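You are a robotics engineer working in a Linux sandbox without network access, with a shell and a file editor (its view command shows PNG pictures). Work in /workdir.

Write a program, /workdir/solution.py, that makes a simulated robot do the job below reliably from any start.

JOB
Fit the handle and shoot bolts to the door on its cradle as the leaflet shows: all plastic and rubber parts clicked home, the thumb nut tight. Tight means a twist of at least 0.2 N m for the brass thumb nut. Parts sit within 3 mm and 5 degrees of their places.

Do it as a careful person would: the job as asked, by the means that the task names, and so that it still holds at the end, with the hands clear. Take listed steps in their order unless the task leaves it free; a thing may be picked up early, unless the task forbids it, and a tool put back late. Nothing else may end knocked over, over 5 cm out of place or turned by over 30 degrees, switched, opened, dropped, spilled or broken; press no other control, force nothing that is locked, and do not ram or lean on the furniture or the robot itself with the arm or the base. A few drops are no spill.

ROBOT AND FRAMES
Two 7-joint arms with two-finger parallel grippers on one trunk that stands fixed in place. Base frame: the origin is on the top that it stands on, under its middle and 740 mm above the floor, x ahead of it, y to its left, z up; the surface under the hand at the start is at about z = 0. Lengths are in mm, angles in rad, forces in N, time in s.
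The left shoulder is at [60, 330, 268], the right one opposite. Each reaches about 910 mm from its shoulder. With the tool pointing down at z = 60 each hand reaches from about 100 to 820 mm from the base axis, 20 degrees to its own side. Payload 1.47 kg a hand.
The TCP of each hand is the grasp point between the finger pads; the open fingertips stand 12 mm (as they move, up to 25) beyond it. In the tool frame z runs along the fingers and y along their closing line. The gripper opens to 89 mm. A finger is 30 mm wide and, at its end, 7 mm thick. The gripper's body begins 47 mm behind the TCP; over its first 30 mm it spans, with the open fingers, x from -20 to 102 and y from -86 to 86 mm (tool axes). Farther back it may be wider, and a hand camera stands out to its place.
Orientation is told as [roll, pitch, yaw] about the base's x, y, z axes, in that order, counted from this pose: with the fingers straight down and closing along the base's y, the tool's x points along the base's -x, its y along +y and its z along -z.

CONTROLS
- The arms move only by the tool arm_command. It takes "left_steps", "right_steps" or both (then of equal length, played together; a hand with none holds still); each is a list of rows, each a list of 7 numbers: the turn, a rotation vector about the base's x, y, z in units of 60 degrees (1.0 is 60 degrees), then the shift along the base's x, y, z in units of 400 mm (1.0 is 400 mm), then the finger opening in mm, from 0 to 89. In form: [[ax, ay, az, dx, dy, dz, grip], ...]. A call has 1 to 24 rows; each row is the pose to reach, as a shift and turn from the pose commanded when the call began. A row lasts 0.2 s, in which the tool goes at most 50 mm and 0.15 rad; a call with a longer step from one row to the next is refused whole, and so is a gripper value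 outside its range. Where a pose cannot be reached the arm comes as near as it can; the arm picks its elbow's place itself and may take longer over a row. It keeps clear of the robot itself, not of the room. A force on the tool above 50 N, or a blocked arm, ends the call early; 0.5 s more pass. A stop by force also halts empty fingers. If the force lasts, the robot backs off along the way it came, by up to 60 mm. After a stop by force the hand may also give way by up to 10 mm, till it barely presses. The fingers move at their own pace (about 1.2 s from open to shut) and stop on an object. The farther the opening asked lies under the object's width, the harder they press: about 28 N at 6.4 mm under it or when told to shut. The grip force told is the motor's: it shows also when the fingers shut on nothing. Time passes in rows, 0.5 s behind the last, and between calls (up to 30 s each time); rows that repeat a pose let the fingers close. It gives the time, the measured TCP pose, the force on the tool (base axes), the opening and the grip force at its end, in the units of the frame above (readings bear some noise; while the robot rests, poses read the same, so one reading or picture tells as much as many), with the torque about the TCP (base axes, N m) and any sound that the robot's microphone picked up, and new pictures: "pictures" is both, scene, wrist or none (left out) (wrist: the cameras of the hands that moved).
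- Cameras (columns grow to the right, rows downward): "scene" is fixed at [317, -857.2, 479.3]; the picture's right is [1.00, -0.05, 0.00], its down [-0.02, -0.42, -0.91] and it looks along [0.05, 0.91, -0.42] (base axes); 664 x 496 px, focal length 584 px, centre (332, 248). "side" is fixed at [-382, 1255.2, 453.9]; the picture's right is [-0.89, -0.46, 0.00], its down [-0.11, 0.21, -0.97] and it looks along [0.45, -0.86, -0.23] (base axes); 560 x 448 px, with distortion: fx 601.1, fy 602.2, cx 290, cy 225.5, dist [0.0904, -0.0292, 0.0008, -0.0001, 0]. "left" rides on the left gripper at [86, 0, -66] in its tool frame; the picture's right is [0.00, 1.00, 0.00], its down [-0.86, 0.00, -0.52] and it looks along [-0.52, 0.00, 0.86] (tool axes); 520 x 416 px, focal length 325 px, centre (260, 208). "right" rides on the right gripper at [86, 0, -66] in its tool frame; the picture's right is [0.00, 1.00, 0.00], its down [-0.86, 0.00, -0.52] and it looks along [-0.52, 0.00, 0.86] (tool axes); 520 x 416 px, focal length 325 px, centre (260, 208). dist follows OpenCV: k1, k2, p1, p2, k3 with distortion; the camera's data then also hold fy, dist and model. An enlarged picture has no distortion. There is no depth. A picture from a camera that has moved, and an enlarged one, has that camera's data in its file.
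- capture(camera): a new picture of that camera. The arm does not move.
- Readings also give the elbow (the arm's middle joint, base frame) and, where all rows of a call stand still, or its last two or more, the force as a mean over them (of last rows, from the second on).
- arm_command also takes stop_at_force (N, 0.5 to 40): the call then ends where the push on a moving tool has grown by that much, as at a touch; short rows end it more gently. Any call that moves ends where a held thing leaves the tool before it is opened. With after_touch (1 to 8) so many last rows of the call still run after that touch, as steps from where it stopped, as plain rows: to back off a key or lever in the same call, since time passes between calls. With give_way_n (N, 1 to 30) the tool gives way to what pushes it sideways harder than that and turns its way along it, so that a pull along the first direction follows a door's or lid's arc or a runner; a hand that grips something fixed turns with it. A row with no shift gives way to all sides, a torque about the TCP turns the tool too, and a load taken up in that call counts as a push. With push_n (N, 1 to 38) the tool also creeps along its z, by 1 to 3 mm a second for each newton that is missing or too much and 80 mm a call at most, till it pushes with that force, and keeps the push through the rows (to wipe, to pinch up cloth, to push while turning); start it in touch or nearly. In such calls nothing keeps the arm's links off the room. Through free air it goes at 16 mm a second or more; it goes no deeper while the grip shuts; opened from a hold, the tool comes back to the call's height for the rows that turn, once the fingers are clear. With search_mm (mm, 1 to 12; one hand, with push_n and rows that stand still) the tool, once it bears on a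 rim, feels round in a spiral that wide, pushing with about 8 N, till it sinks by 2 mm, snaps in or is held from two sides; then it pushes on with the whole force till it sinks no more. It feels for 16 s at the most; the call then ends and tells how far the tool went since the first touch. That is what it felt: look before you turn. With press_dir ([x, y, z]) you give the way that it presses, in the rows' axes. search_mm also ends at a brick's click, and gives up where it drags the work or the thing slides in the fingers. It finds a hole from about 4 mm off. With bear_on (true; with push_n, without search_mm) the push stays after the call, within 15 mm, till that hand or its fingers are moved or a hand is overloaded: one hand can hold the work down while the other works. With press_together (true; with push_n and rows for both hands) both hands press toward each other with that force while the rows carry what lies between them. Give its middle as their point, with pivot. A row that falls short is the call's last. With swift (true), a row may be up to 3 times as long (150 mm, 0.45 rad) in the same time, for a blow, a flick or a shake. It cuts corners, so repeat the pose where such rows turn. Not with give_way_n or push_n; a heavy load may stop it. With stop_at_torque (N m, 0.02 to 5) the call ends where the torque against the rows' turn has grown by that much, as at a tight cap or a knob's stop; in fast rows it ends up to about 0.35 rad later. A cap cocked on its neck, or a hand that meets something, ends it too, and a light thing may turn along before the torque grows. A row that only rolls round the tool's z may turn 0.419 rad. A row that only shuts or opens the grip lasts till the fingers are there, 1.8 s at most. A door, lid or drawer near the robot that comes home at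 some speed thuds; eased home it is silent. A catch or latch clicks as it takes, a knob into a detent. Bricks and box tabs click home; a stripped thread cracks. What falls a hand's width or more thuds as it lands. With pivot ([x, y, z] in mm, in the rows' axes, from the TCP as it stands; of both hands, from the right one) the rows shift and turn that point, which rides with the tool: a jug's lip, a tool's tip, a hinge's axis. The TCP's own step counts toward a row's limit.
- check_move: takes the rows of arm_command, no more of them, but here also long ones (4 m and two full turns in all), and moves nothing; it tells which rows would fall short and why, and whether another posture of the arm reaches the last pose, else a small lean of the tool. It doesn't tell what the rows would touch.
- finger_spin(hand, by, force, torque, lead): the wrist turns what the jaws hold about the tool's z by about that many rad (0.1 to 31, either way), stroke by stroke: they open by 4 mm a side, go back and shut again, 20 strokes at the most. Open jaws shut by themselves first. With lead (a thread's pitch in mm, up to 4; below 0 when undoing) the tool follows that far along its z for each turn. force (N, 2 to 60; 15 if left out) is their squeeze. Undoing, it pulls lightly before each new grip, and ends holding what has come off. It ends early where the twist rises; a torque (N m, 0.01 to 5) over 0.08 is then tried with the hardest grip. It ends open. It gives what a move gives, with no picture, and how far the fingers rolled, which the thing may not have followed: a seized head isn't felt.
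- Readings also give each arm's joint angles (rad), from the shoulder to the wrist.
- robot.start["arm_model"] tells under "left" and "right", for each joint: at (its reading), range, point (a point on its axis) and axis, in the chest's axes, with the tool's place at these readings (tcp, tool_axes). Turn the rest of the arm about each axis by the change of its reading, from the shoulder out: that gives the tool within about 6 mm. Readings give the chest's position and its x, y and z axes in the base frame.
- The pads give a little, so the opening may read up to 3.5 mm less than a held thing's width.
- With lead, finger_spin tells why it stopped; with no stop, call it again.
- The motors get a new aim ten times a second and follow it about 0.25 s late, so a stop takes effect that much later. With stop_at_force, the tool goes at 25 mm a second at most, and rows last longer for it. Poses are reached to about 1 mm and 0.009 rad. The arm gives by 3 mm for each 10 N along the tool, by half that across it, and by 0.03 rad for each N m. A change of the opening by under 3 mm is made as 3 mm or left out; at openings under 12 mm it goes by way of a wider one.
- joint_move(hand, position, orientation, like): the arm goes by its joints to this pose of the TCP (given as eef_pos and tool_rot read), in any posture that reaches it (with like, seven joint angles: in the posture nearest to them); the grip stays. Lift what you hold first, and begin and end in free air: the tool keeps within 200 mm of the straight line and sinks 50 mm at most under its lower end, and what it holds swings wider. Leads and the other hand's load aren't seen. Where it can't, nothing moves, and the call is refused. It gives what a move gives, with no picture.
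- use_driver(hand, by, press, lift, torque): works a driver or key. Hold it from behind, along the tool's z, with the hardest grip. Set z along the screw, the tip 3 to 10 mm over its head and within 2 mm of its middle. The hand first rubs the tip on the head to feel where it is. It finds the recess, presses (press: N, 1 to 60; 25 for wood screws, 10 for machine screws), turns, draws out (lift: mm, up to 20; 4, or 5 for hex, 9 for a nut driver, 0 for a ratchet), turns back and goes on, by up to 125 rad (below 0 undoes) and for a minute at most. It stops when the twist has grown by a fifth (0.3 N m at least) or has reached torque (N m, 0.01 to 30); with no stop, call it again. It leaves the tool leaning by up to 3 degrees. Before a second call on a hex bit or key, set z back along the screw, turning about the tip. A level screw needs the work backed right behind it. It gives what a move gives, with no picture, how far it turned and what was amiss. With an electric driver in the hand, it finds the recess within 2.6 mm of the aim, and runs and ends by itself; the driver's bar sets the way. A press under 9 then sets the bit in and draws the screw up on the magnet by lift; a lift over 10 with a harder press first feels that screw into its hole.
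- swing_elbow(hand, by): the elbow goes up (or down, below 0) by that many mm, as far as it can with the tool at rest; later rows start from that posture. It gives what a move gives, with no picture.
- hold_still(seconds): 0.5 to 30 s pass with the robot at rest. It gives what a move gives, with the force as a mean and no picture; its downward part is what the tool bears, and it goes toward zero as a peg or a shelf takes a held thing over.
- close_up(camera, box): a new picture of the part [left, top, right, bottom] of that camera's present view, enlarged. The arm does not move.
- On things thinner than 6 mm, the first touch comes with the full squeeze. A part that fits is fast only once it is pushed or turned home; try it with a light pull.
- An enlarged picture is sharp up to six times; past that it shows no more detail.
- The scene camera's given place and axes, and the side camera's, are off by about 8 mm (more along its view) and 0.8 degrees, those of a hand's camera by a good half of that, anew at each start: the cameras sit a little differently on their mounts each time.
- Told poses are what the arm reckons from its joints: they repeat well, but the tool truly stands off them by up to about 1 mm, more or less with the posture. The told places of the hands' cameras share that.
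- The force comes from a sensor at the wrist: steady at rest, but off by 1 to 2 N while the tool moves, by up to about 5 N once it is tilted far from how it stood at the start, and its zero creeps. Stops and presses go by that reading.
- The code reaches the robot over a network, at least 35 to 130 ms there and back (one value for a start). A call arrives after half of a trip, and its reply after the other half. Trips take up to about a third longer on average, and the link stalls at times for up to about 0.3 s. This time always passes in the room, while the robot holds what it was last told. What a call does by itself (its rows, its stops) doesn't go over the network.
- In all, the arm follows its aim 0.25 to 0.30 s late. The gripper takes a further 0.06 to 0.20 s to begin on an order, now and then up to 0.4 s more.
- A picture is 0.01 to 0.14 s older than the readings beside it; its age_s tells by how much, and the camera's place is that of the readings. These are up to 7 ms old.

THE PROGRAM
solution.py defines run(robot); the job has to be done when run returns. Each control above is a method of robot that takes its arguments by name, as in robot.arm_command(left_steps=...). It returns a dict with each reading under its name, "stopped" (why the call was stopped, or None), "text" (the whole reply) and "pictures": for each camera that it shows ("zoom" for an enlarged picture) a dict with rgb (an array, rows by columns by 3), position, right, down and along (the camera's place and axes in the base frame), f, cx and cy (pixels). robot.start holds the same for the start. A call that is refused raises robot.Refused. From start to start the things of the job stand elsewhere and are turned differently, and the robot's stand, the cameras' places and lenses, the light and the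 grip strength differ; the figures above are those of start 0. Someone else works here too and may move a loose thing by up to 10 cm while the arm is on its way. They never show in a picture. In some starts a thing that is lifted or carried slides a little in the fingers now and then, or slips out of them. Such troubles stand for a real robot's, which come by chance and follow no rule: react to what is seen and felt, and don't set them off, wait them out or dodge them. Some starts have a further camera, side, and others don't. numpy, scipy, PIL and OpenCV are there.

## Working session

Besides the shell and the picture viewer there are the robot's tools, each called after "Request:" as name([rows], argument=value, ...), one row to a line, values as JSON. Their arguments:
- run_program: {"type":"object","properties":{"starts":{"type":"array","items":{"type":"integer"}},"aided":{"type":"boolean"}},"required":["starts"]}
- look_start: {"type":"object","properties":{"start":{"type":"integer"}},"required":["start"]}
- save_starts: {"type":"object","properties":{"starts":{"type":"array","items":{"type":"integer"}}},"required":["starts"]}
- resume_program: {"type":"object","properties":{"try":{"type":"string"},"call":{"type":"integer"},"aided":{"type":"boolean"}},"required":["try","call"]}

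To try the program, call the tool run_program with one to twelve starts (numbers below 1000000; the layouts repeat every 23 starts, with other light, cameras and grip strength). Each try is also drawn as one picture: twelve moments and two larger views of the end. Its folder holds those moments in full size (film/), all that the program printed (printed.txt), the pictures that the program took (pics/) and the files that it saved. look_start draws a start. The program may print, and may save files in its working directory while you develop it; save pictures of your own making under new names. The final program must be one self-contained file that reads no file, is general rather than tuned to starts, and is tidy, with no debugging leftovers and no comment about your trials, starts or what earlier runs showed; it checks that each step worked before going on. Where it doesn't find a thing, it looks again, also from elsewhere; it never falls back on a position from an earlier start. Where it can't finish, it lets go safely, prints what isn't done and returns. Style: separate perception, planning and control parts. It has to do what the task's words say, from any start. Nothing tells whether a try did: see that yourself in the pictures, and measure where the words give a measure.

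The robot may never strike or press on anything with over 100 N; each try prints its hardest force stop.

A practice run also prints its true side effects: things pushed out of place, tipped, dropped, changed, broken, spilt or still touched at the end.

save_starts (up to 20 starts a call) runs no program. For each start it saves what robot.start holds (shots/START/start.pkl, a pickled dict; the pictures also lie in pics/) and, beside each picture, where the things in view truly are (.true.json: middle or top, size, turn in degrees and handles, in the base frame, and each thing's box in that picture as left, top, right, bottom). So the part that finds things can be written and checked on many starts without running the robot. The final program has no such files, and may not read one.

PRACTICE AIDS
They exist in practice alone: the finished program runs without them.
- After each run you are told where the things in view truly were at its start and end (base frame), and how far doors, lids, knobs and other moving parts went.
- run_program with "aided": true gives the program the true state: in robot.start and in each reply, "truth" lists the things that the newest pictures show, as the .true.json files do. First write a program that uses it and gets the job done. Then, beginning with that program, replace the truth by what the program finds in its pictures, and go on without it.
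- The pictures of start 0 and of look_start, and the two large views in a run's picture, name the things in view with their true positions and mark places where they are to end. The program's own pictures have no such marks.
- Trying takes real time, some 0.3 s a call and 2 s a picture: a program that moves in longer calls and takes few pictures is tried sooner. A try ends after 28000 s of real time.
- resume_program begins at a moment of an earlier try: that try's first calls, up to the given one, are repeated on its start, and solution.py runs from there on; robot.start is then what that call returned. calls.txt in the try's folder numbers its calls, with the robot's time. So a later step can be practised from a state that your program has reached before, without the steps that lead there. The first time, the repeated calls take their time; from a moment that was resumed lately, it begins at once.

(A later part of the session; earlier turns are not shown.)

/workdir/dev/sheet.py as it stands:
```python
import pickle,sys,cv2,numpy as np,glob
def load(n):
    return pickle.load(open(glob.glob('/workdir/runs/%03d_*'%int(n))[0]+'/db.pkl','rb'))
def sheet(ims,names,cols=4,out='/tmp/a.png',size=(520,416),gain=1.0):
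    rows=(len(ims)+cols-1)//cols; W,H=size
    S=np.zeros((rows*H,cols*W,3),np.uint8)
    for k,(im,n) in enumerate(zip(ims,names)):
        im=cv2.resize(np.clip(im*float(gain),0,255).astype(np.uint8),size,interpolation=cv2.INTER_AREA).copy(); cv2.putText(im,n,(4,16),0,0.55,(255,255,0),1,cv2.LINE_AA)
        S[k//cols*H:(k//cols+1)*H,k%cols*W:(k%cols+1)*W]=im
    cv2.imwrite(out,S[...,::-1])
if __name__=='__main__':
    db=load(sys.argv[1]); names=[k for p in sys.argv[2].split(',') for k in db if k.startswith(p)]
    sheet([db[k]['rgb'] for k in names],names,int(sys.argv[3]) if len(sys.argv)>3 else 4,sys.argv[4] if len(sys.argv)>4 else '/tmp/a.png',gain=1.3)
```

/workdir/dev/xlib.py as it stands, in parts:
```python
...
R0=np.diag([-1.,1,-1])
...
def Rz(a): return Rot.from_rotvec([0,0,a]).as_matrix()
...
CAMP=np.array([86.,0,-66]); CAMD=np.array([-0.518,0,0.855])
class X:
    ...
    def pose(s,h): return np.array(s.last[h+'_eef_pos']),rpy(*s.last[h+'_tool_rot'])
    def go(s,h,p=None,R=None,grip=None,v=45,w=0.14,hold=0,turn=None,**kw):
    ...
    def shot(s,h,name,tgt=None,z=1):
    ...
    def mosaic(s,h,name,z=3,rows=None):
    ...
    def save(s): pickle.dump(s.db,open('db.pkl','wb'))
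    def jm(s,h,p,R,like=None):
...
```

View /tmp/a.png

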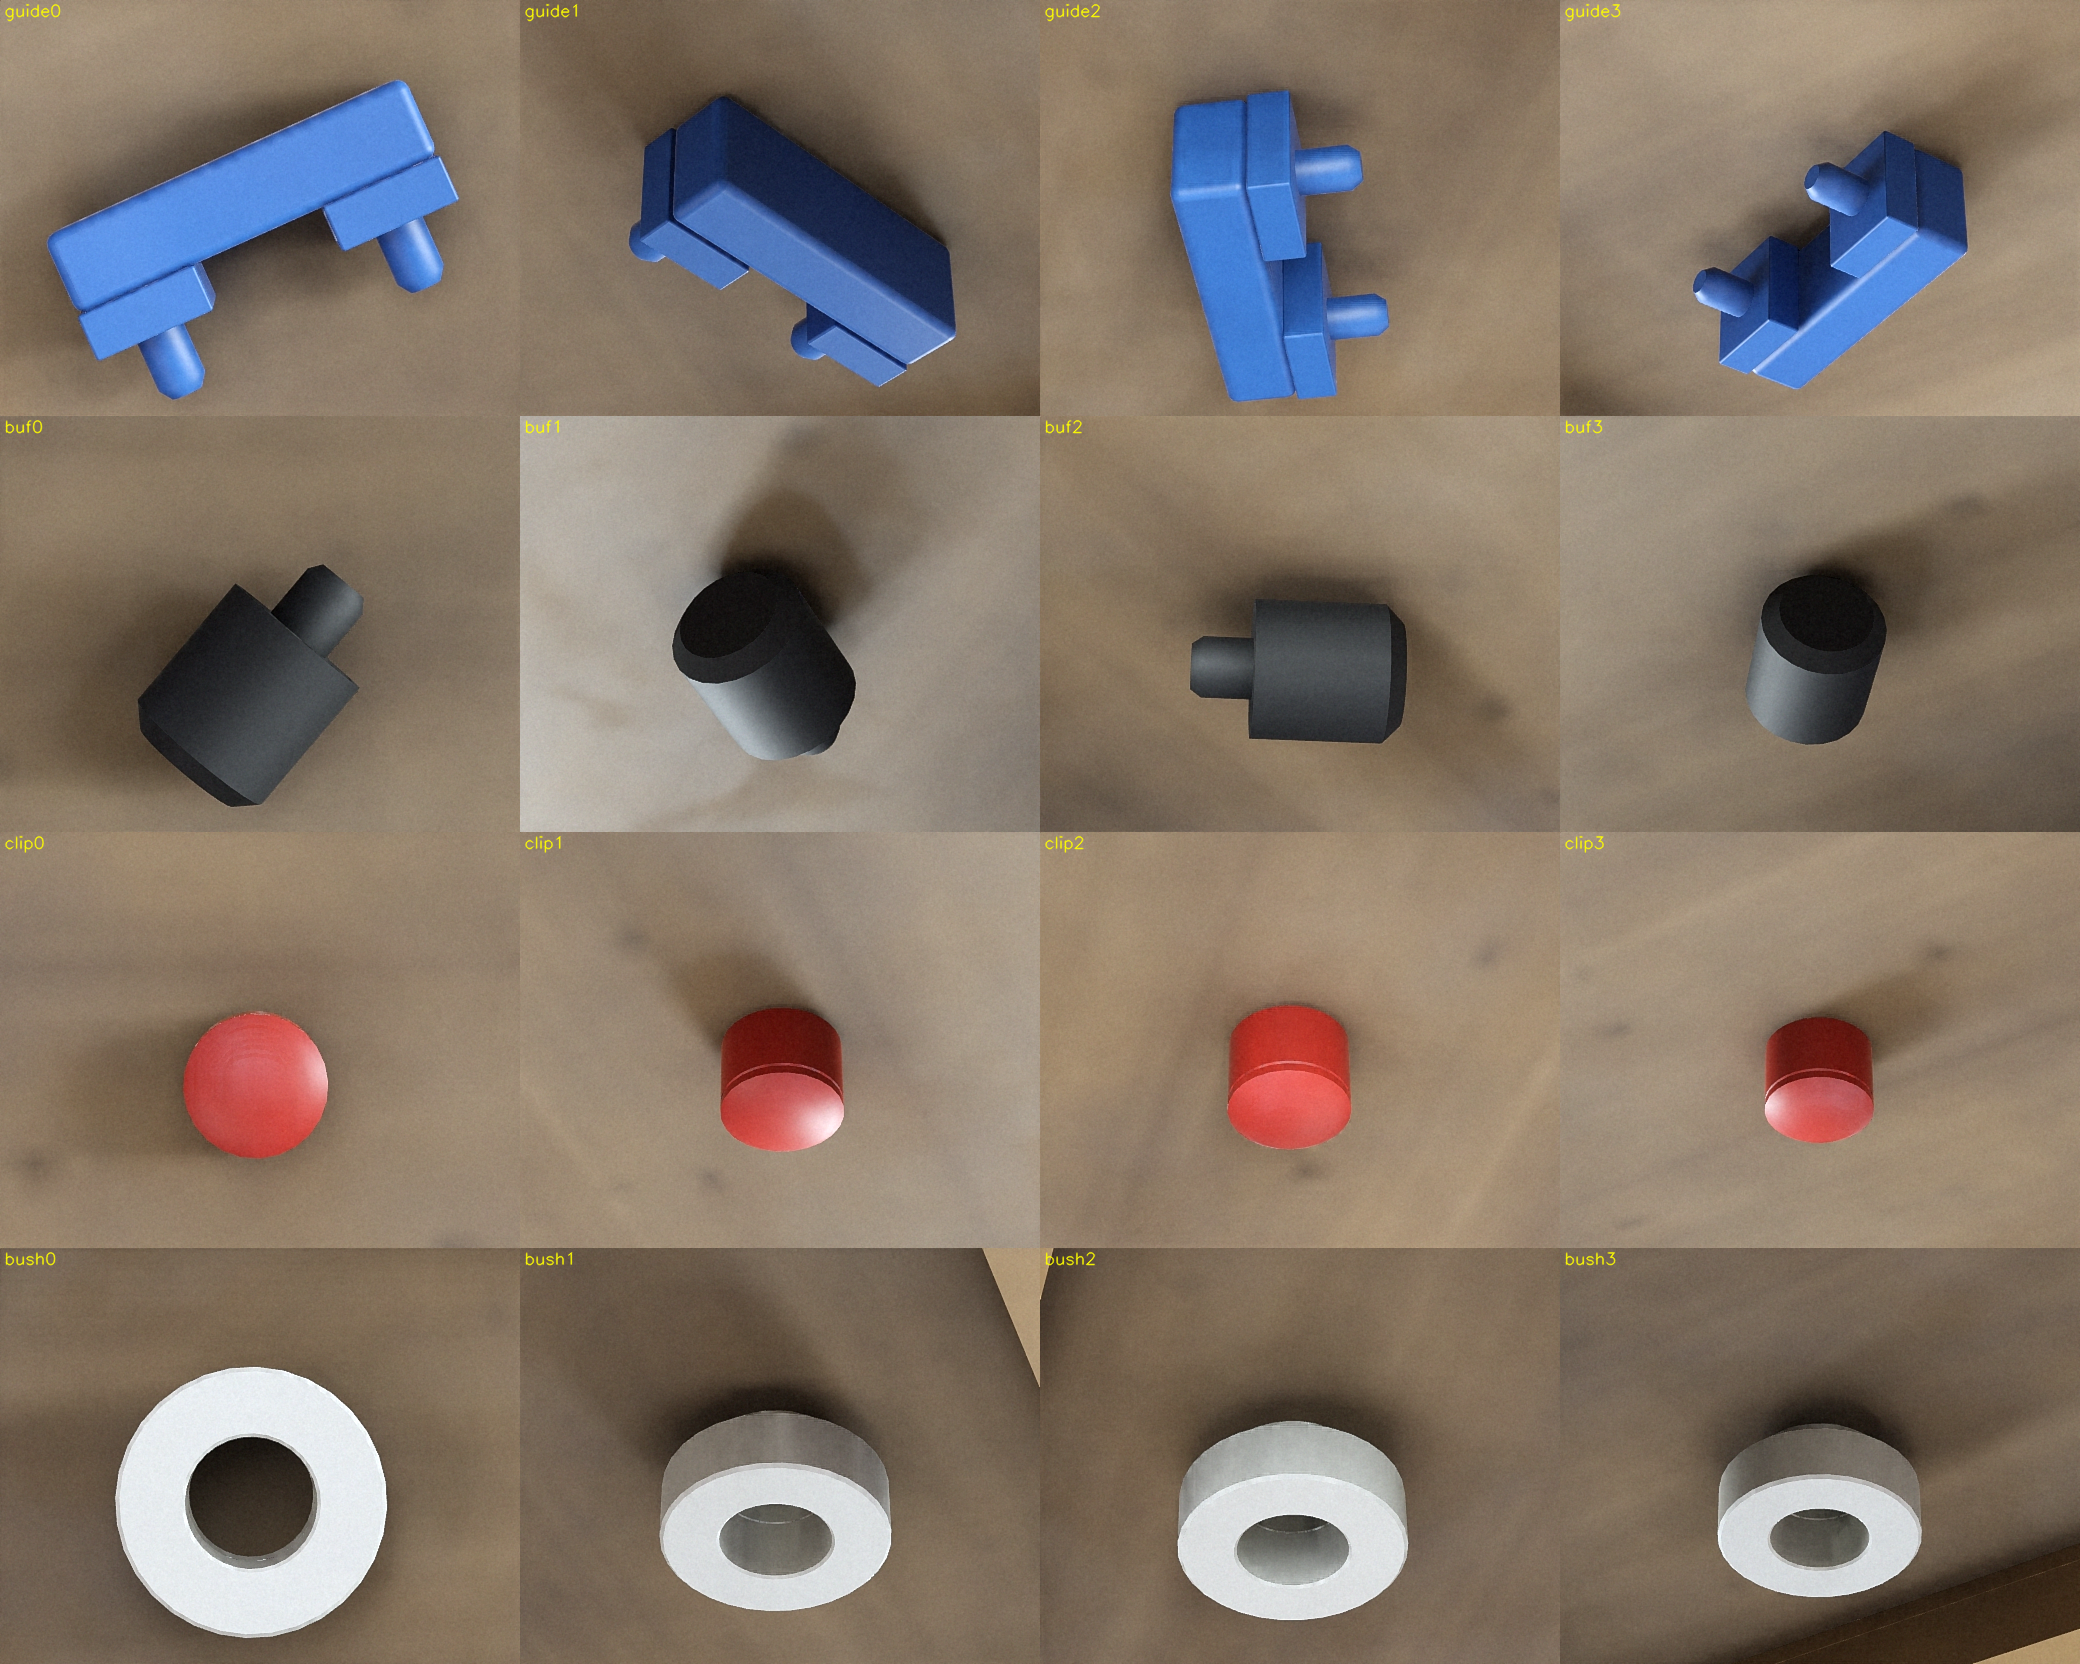

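View /tmp/b.png

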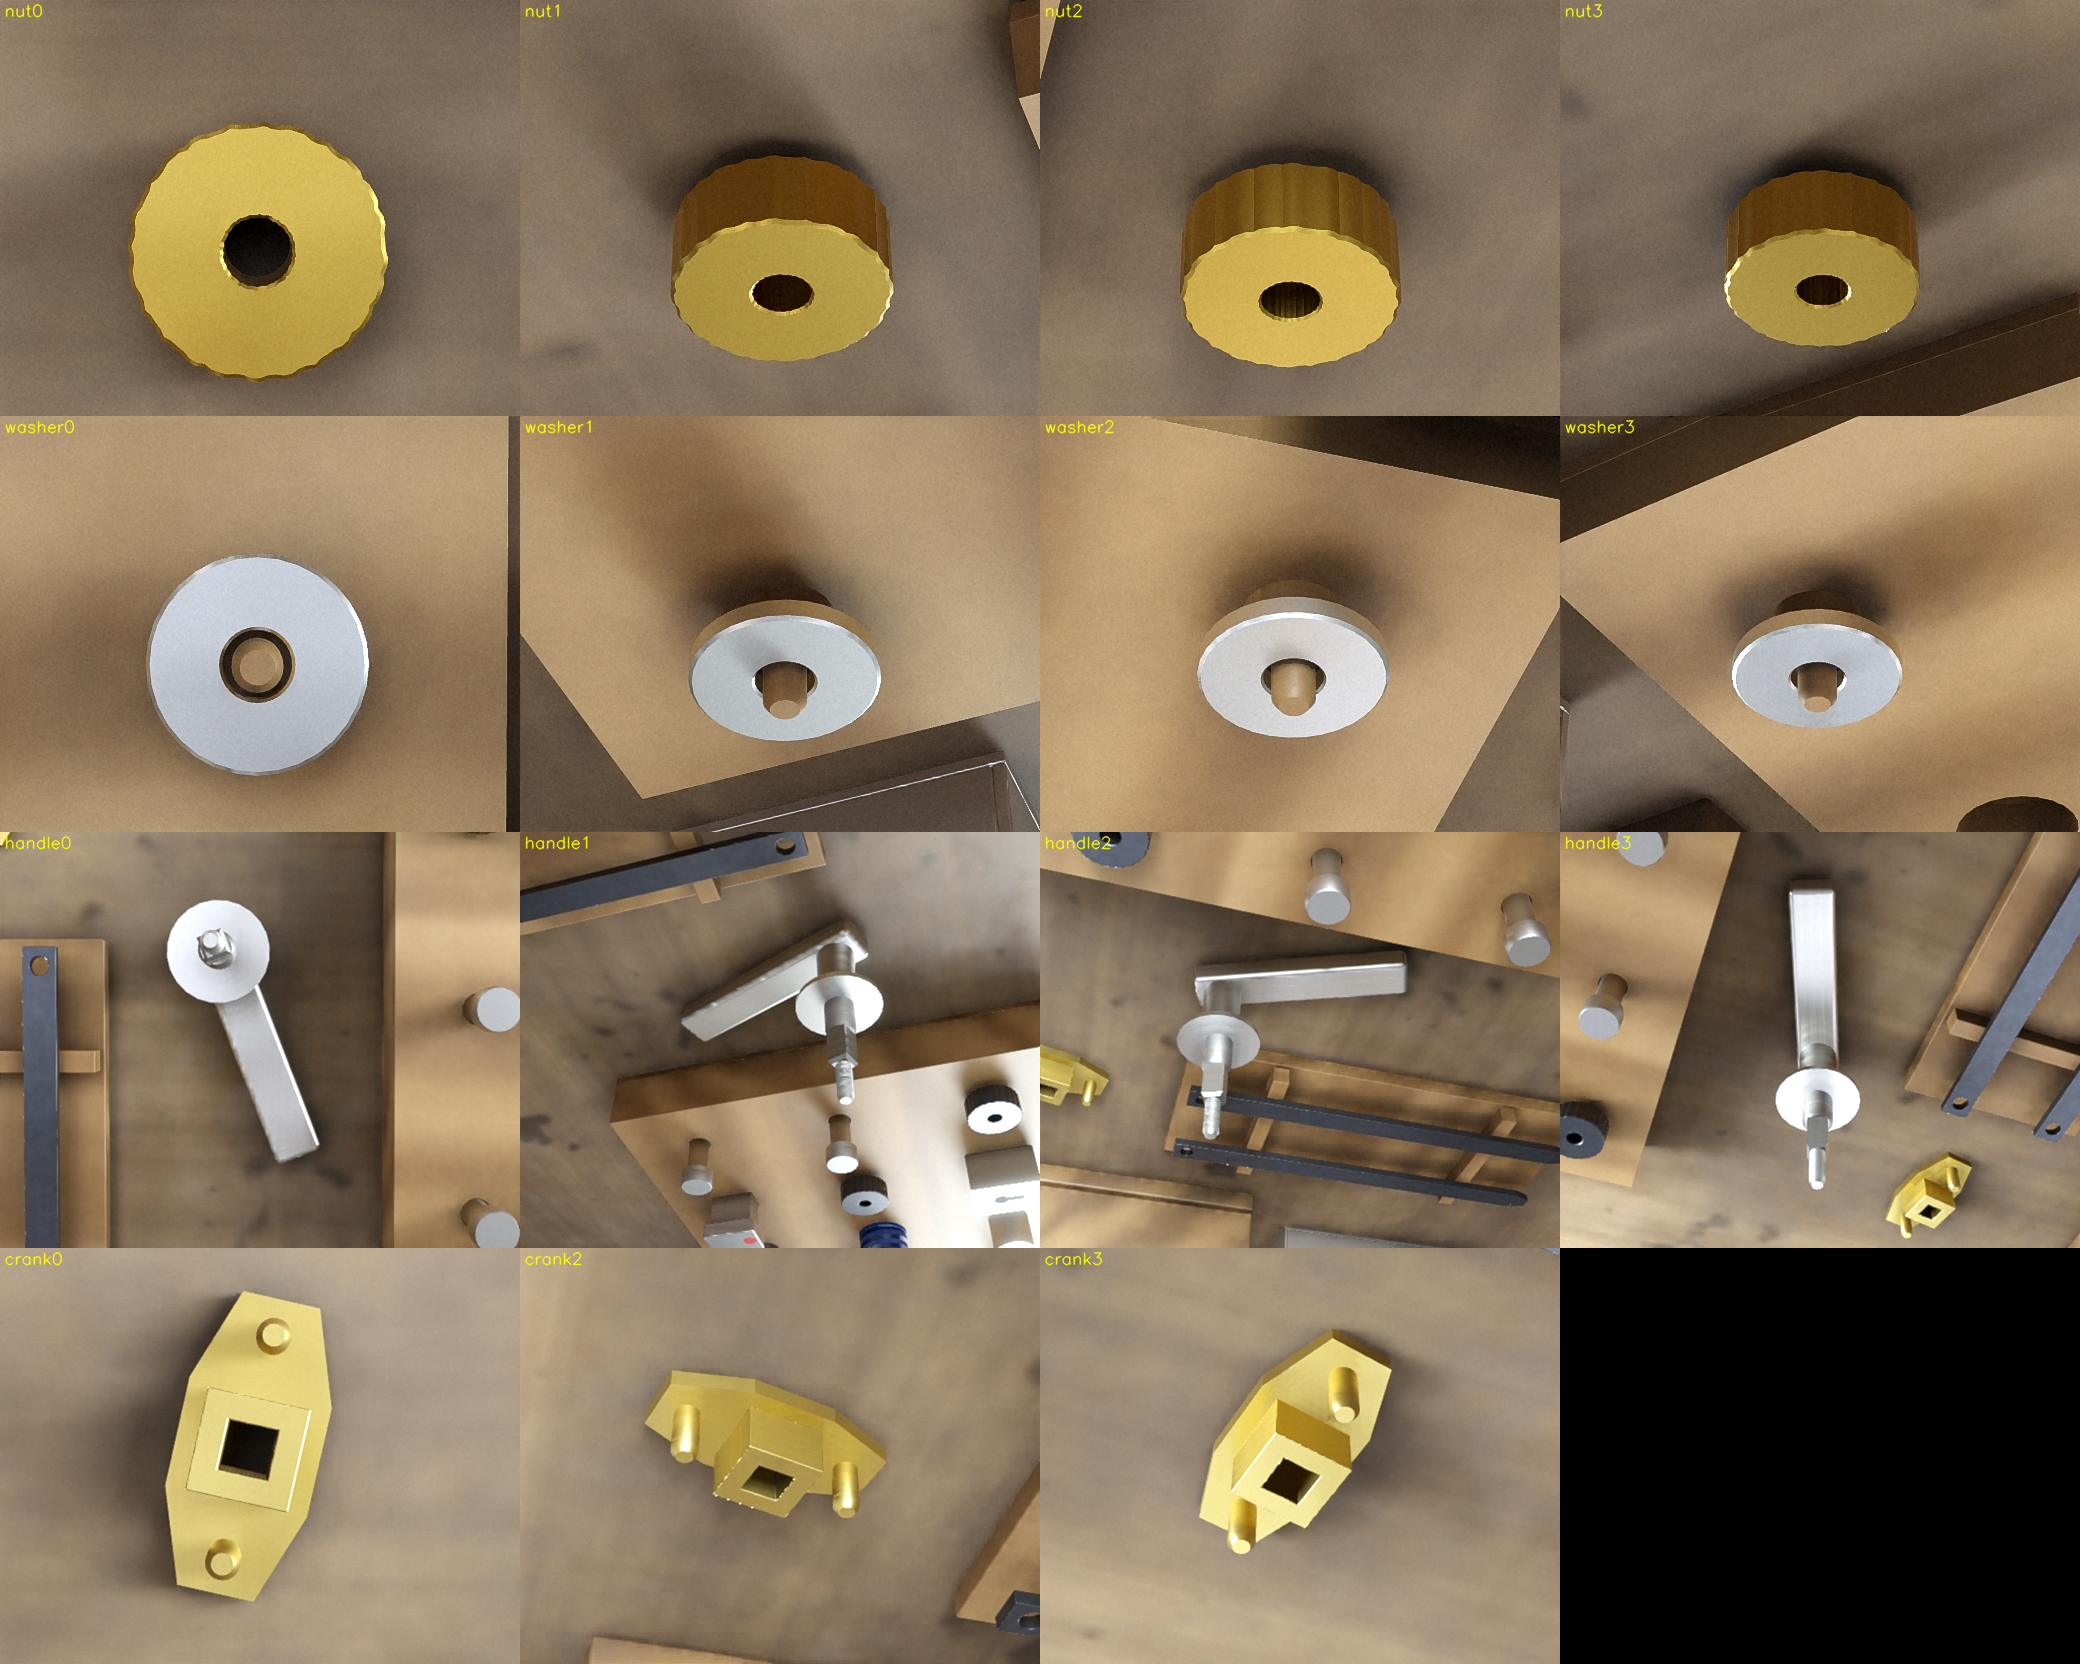

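View /tmp/c.png

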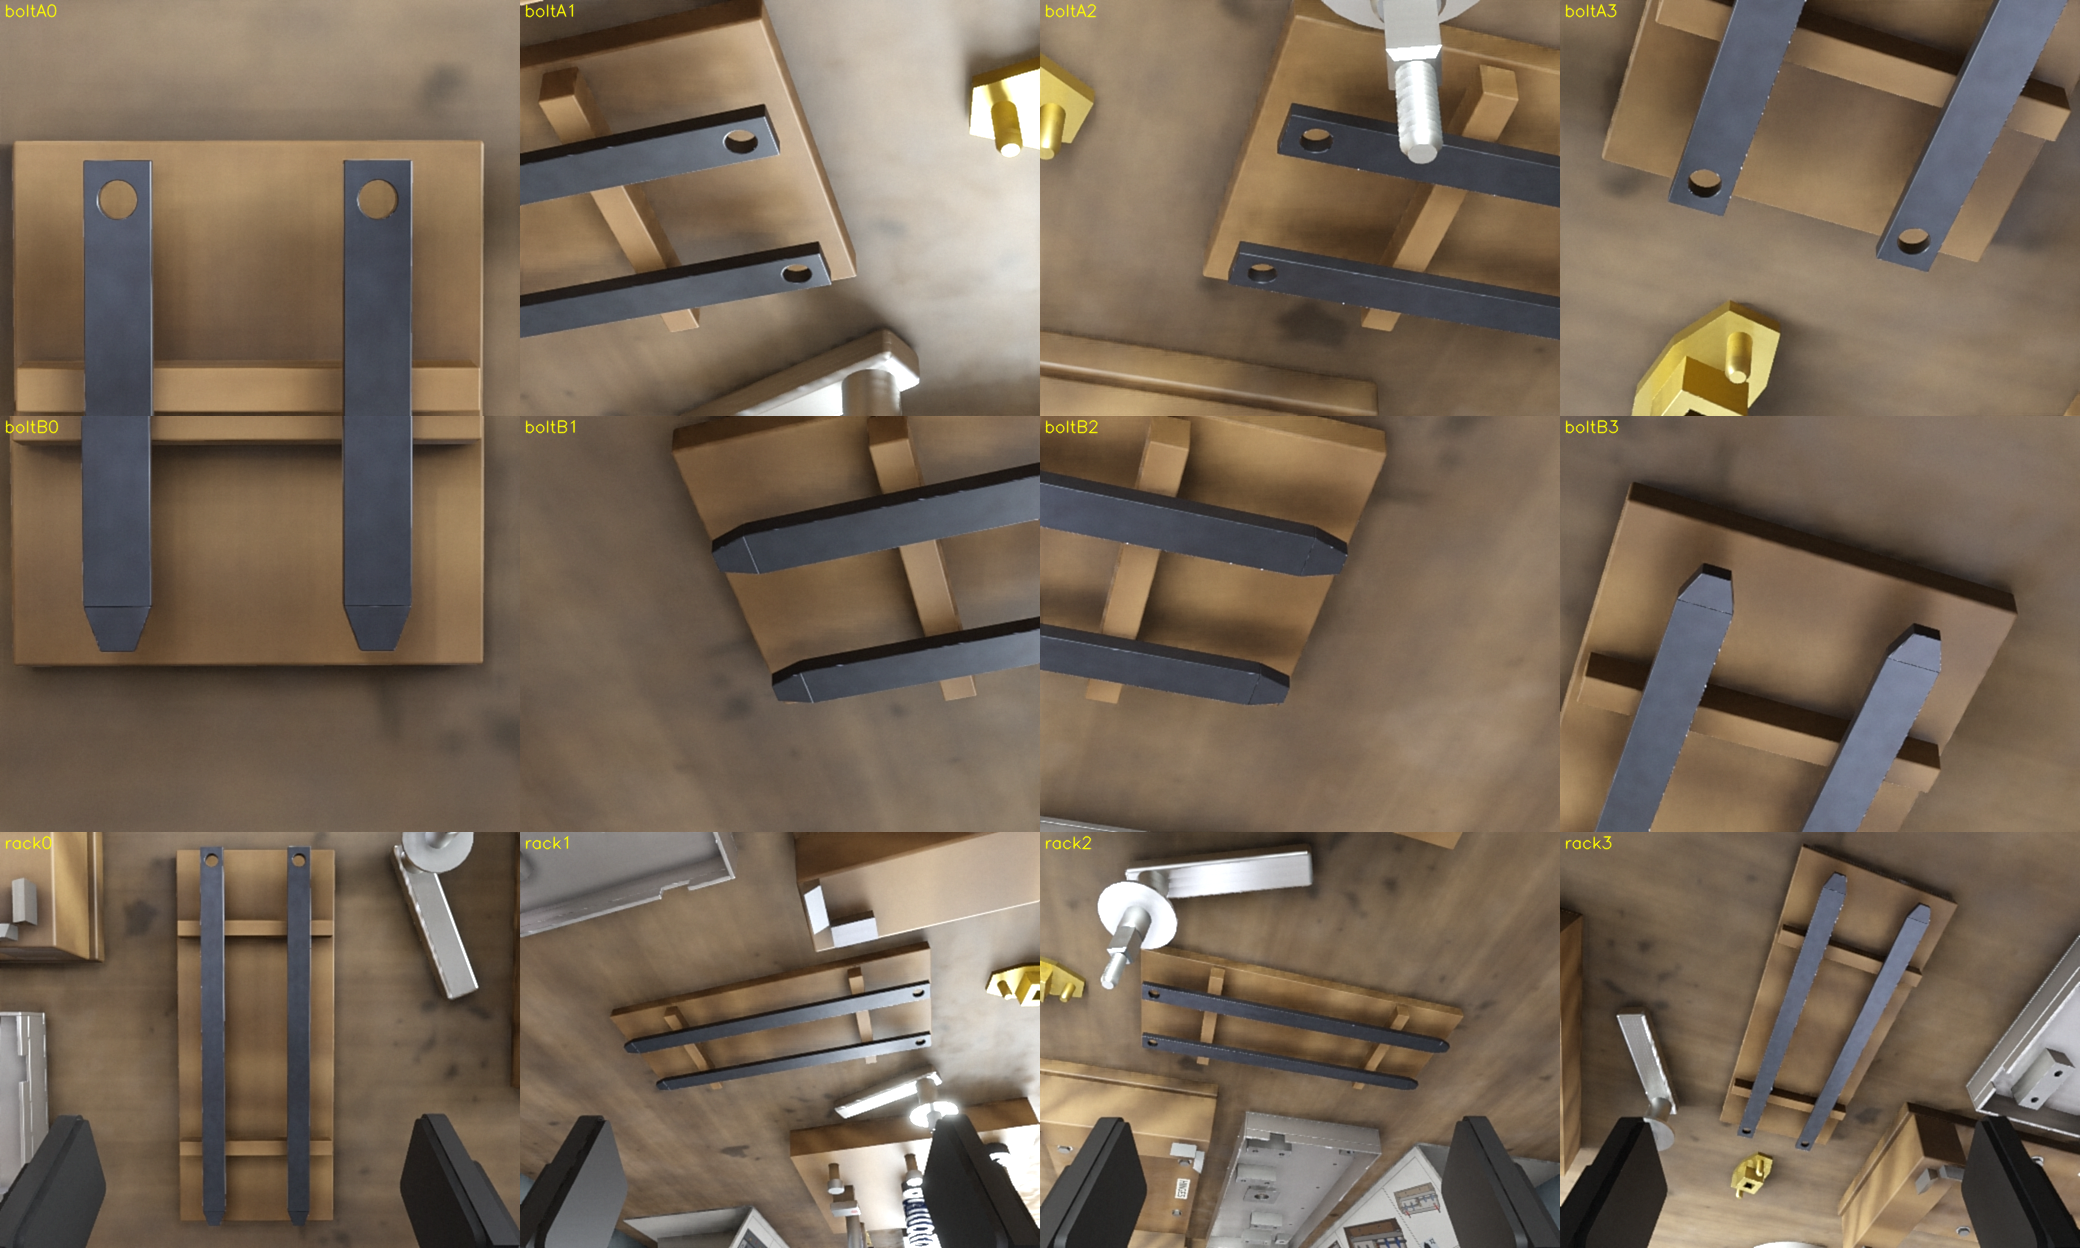

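```bash
cd /workdir
cat > dev/e3.py <<'EOF'
def run(robot):
    x=X(robot); t=time.time()
    R=R0
    x.go('left',[250,450,330])
    x.jm('right',[380,-120,230],R0)
    # left camera looks along -y at the right hand
    def lookat(c,tgt):
        a=np.array(tgt,float)-c; a/=np.linalg.norm(a)
        r=np.cross([0,0,1.],a); r/=np.linalg.norm(r); d=np.cross(a,r)
        Cb=np.c_[r,d,a]; Ct=np.c_[[0,1,0],[-0.855,0,-0.518],CAMD]
        R=Cb@Ct.T; R=Rot.from_matrix(R).as_matrix()
        return c-R@CAMP,R
    p,R=lookat(np.array([380,200,270.]),[380,-120,270])
    x.jm('left',p,R)
    for yaw in (0,np.pi/2,-np.pi/2):
        x.jm('right',[380,-120,230],Rz(yaw)@R0)
        for g in ((89,60,38,25,14,0) if yaw>0 else (89,14)):
            x.go('right',grip=g,hold=6)
            x.shot('left','g%d_%d'%(np.degrees(yaw),g),[380,-120,275],2); x.db['g%d_%d'%(np.degrees(yaw),g)]['other']=(x.pose('right'),x.last['right_finger_gap'])
            x.shot('left','t%d_%d'%(np.degrees(yaw),g),[380,-120,240],4); x.db['t%d_%d'%(np.degrees(yaw),g)]['other']=(x.pose('right'),x.last['right_finger_gap'])
            if yaw>0: x.mosaic('right','own%d'%g,2); x.db['own%d'%g]['gap']=x.last['right_finger_gap']
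            print(g,x.last['right_finger_gap'],x.last['right_gripper_force'],x.last['right_eef_pos'])
        x.mosaic('left','w%d'%np.degrees(yaw),2); x.db['w%d'%np.degrees(yaw)]['other']=(x.pose('right'),x.last['right_finger_gap'])
    x.jm('left',[250,450,330],R0)
    x.go('right',grip=40)
    for ang in (0,1.2,-1.5):
      for rel in (0,np.pi/2,np.pi):
        u=np.array([np.cos(ang),np.sin(ang),0])
        p=np.array([60,-330,0])+230*u+[0,0,110]
        if not x.jm('right',p+[0,0,80],Rz(ang+rel)@R0): continue
        out=[]
        for r in (200,170,150,135,120,105):
            d=(r-230)*u
            c=robot.check_move(right_steps=[[0,0,0,0,0,-170/400,40],[0,0,0,d[0]/400,d[1]/400,-170/400,40]])
            out.append((r,c['text'][:140]))
            if 'every' not in c['text']: break
        print(ang,rel,out[-1])
    x.save()
EOF
cat dev/xlib.py dev/e3.py > solution.py
```

```text
(no output)
```

Request:
run_program(starts=[0])

```text
start 0: the program ran to its end; ended at 80 s after 120 calls; force stops 0; side effects: none; picture: runs/008_start0/film.png
truly, at the start (base frame, mm): door handle middle [325.0, 511.0, 43.0], turned 21.0 degrees; loft door panel middle [448.0, 110.0, 13.0], turned -90.0 degrees; bolt crank middle [226.0, 416.0, 8.0], turned -103.0 degrees; shoot bolt middle [394.0, 435.0, 19.0], turned 0.0 degrees; shoot bolt middle [394.0, 389.0, 19.0], turned 0.0 degrees; spindle washer middle [394.0, -122.0, 23.0], turned -90.0 degrees; spindle bush middle [458.0, -162.0, 7.0], turned 166.0 degrees; push-on clip middle [297.0, -106.0, 20.0], turned 164.0 degrees; door buffer middle [116.0, 16.0, 8.0], turned 140.0 degrees; push-on clip middle [294.0, -357.0, 6.0], turned -27.0 degrees; door buffer middle [616.0, -235.0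, 8.0], turned 57.0 degrees; bolt guide middle [224.0, -319.0, 7.0], turned -156.0 degrees; bolt guide middle [81.0, -98.0, 7.0], turned -98.0 degrees; bolt guide middle [424.0, -320.0, 7.0], turned -133.0 degrees; bolt guide middle [382.0, -269.0, 7.0], turned -118.0 degrees; brass thumb nut middle [457.0, -234.0, 7.0], turned 94.0 degrees
truly, at the end (base frame, mm): door handle middle [325.0, 511.0, 43.0], turned 21.0 degrees; loft door panel middle [448.0, 110.0, 13.0], turned -90.0 degrees; bolt crank middle [226.0, 416.0, 8.0], turned -103.0 degrees; shoot bolt middle [394.0, 435.0, 19.0], turned 0.0 degrees; shoot bolt middle [394.0, 389.0, 19.0], turned 0.0 degrees; spindle washer middle [394.0, -122.0, 23.0], turned -90.0 degrees; spindle bush middle [458.0, -162.0, 7.0], turned 166.0 degrees; push-on clip middle [297.0, -106.0, 20.0], turned 164.0 degrees; door buffer middle [116.0, 16.0, 8.0], turned 140.0 degrees; push-on clip middle [294.0, -357.0, 6.0], turned -27.0 degrees; door buffer middle [616.0, -235.0, 8.0], turned 57.0 degrees; bolt guide middle [224.0, -319.0, 7.0], turned -156.0 degrees; bolt guide middle [81.0, -98.0, 7.0], turned -98.0 degrees; bolt guide middle [424.0, -320.0, 7.0], turned -133.0 degrees; bolt guide middle [382.0, -269.0, 7.0], turned -118.0 degrees; brass thumb nut middle [457.0, -234.0, 7.0], turned 94.0 degrees
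.45, -2.492] [-0.3  0.   0.1] None
0 0 (170, "right hand would fall short: row 2 (row 2: the arm would meet the robot's body; short by 14.0 mm and 0.0 rad; no clear posture reaches the l")
jm [ 290. -330.  190.] [0.   0.   1.57] dt 5.0 [-0.501, -0.962, 0.442, 2.82, 0.377, 1.258, 1.211] [-0.1 -0.1  0. ] None
0 1.5707963267948966 (170, 'right hand would fall short: row 2 (row 2: joint 4 at its end (1 is at the shoulder); short by 9.0 mm and 0.0 rad; another posture of the ar')
jm [ 290. -330.  190.] [0.   0.   3.14] dt 1.9 [0.377, -0.923, -0.339, 2.829, -0.283, 1.225, 0.262] [-0.3  0.2 -0.4] None
0 3.141592653589793 (170, 'right hand would fall short: row 2 (row 2: joint 4 at its end (1 is at the shoulder); short by 10.0 mm and 0.0 rad; another posture of the a')
jm [ 143. -116.  190.] [0.  0.  1.2] dt 3.4 [0.367, -1.14, 0.691, 2.793, 0.625, 1.417, 2.525] [-0.3  0.4 -0.3] None
1.2 0 (200, "right hand would fall short: row 2 (row 2: the arm would meet the robot's body; short by 10.0 mm and 0.0 rad; another posture of the arm rea")
jm [ 143. -116.  190.] [0.   0.   2.77] dt 2.0 [1.101, -0.883, 0.086, 2.841, 0.079, 1.182, 1.496] [-0.3  0.2 -0.6] None
1.2 1.5707963267948966 (170, 'right hand would fall short: row 2 (row 2: joint 4 at its end (1 is at the shoulder); short by 10.0 mm and 0.0 rad; no clear posture reaches')
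jm [ 143. -116.  190.] [ 0.    0.   -1.94] dt 2.0 [1.95, -1.084, -0.632, 2.801, -0.559, 1.367, 0.546] [-0.2  0.1  0.6] None
1.2 3.141592653589793 (170, 'right hand would fall short: row 2 (row 2: joint 4 at its end (1 is at the shoulder); short by 10.0 mm and 0.0 rad; no clear posture reaches')
jm [  76. -559.  190.] [ 0.   0.  -1.5] dt 4.0 [-0.33, -1.431, -0.843, 2.749, -0.84, 1.698, -2.262] [-0.2  0.  -0.1] None
-1.5 0 (170, 'right hand would fall short: row 2 (row 2: joint 4 at its end (1 is at the shoulder); short by 8.0 mm and 0.0 rad; no clear posture reaches ')
jm [  76. -559.  190.] [0.   0.   0.07] dt 4.5 [-2.395, -1.182, 0.726, 2.787, 0.665, 1.456, 0.913] [-0.4 -0.3 -0.3] None
-1.5 1.5707963267948966 (170, "right hand would fall short: row 2 (row 2: the arm would meet the robot's body; short by 16.0 mm and 0.0 rad; another posture of the arm rea")
jm [  76. -559.  190.] [0.   0.   1.64] dt 2.0 [-1.538, -0.878, 0.033, 2.841, 0.03, 1.18, -0.031] [-0.2  0.  -0.7] None
-1.5 3.141592653589793 (170, 'right hand would fall short: row 2 (row 2: joint 4 at its end (1 is at the shoulder); short by 10.0 mm and 0.0 rad; another posture of the a')
```

```bash
cd /workdir; grep -v '^jm' runs/008_start0/printed.txt | head -12; python3 dev/sheet.py 8 g0_89,g90_89,g90_14,w90,t0_89,t90_89,t90_14,own14 4
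```

```text
89 88.8 0.1 [379.9, -120.0, 230.3]
14 14.0 0.1 [379.9, -119.9, 230.2]
89 88.8 0.1 [380.0, -120.4, 230.3]
60 60.0 0.0 [380.0, -120.4, 230.3]
38 38.0 0.1 [380.0, -120.4, 230.3]
25 24.8 0.0 [380.0, -120.4, 230.3]
14 14.0 0.1 [380.0, -120.4, 230.3]
0 0.0 22.4 [380.0, -120.4, 230.3]
89 88.8 0.1 [380.0, -120.2, 229.6]
14 13.6 0.1 [380.0, -120.2, 230.0]
0 0 (170, "right hand would fall short: row 2 (row 2: the arm would meet the robot's body; short by 14.0 mm and 0.0 rad; no clear posture reaches the l")
0 1.5707963267948966 (170, 'right hand would fall short: row 2 (row 2: joint 4 at its end (1 is at the shoulder); short by 9.0 mm and 0.0 rad; another posture of the ar')
```

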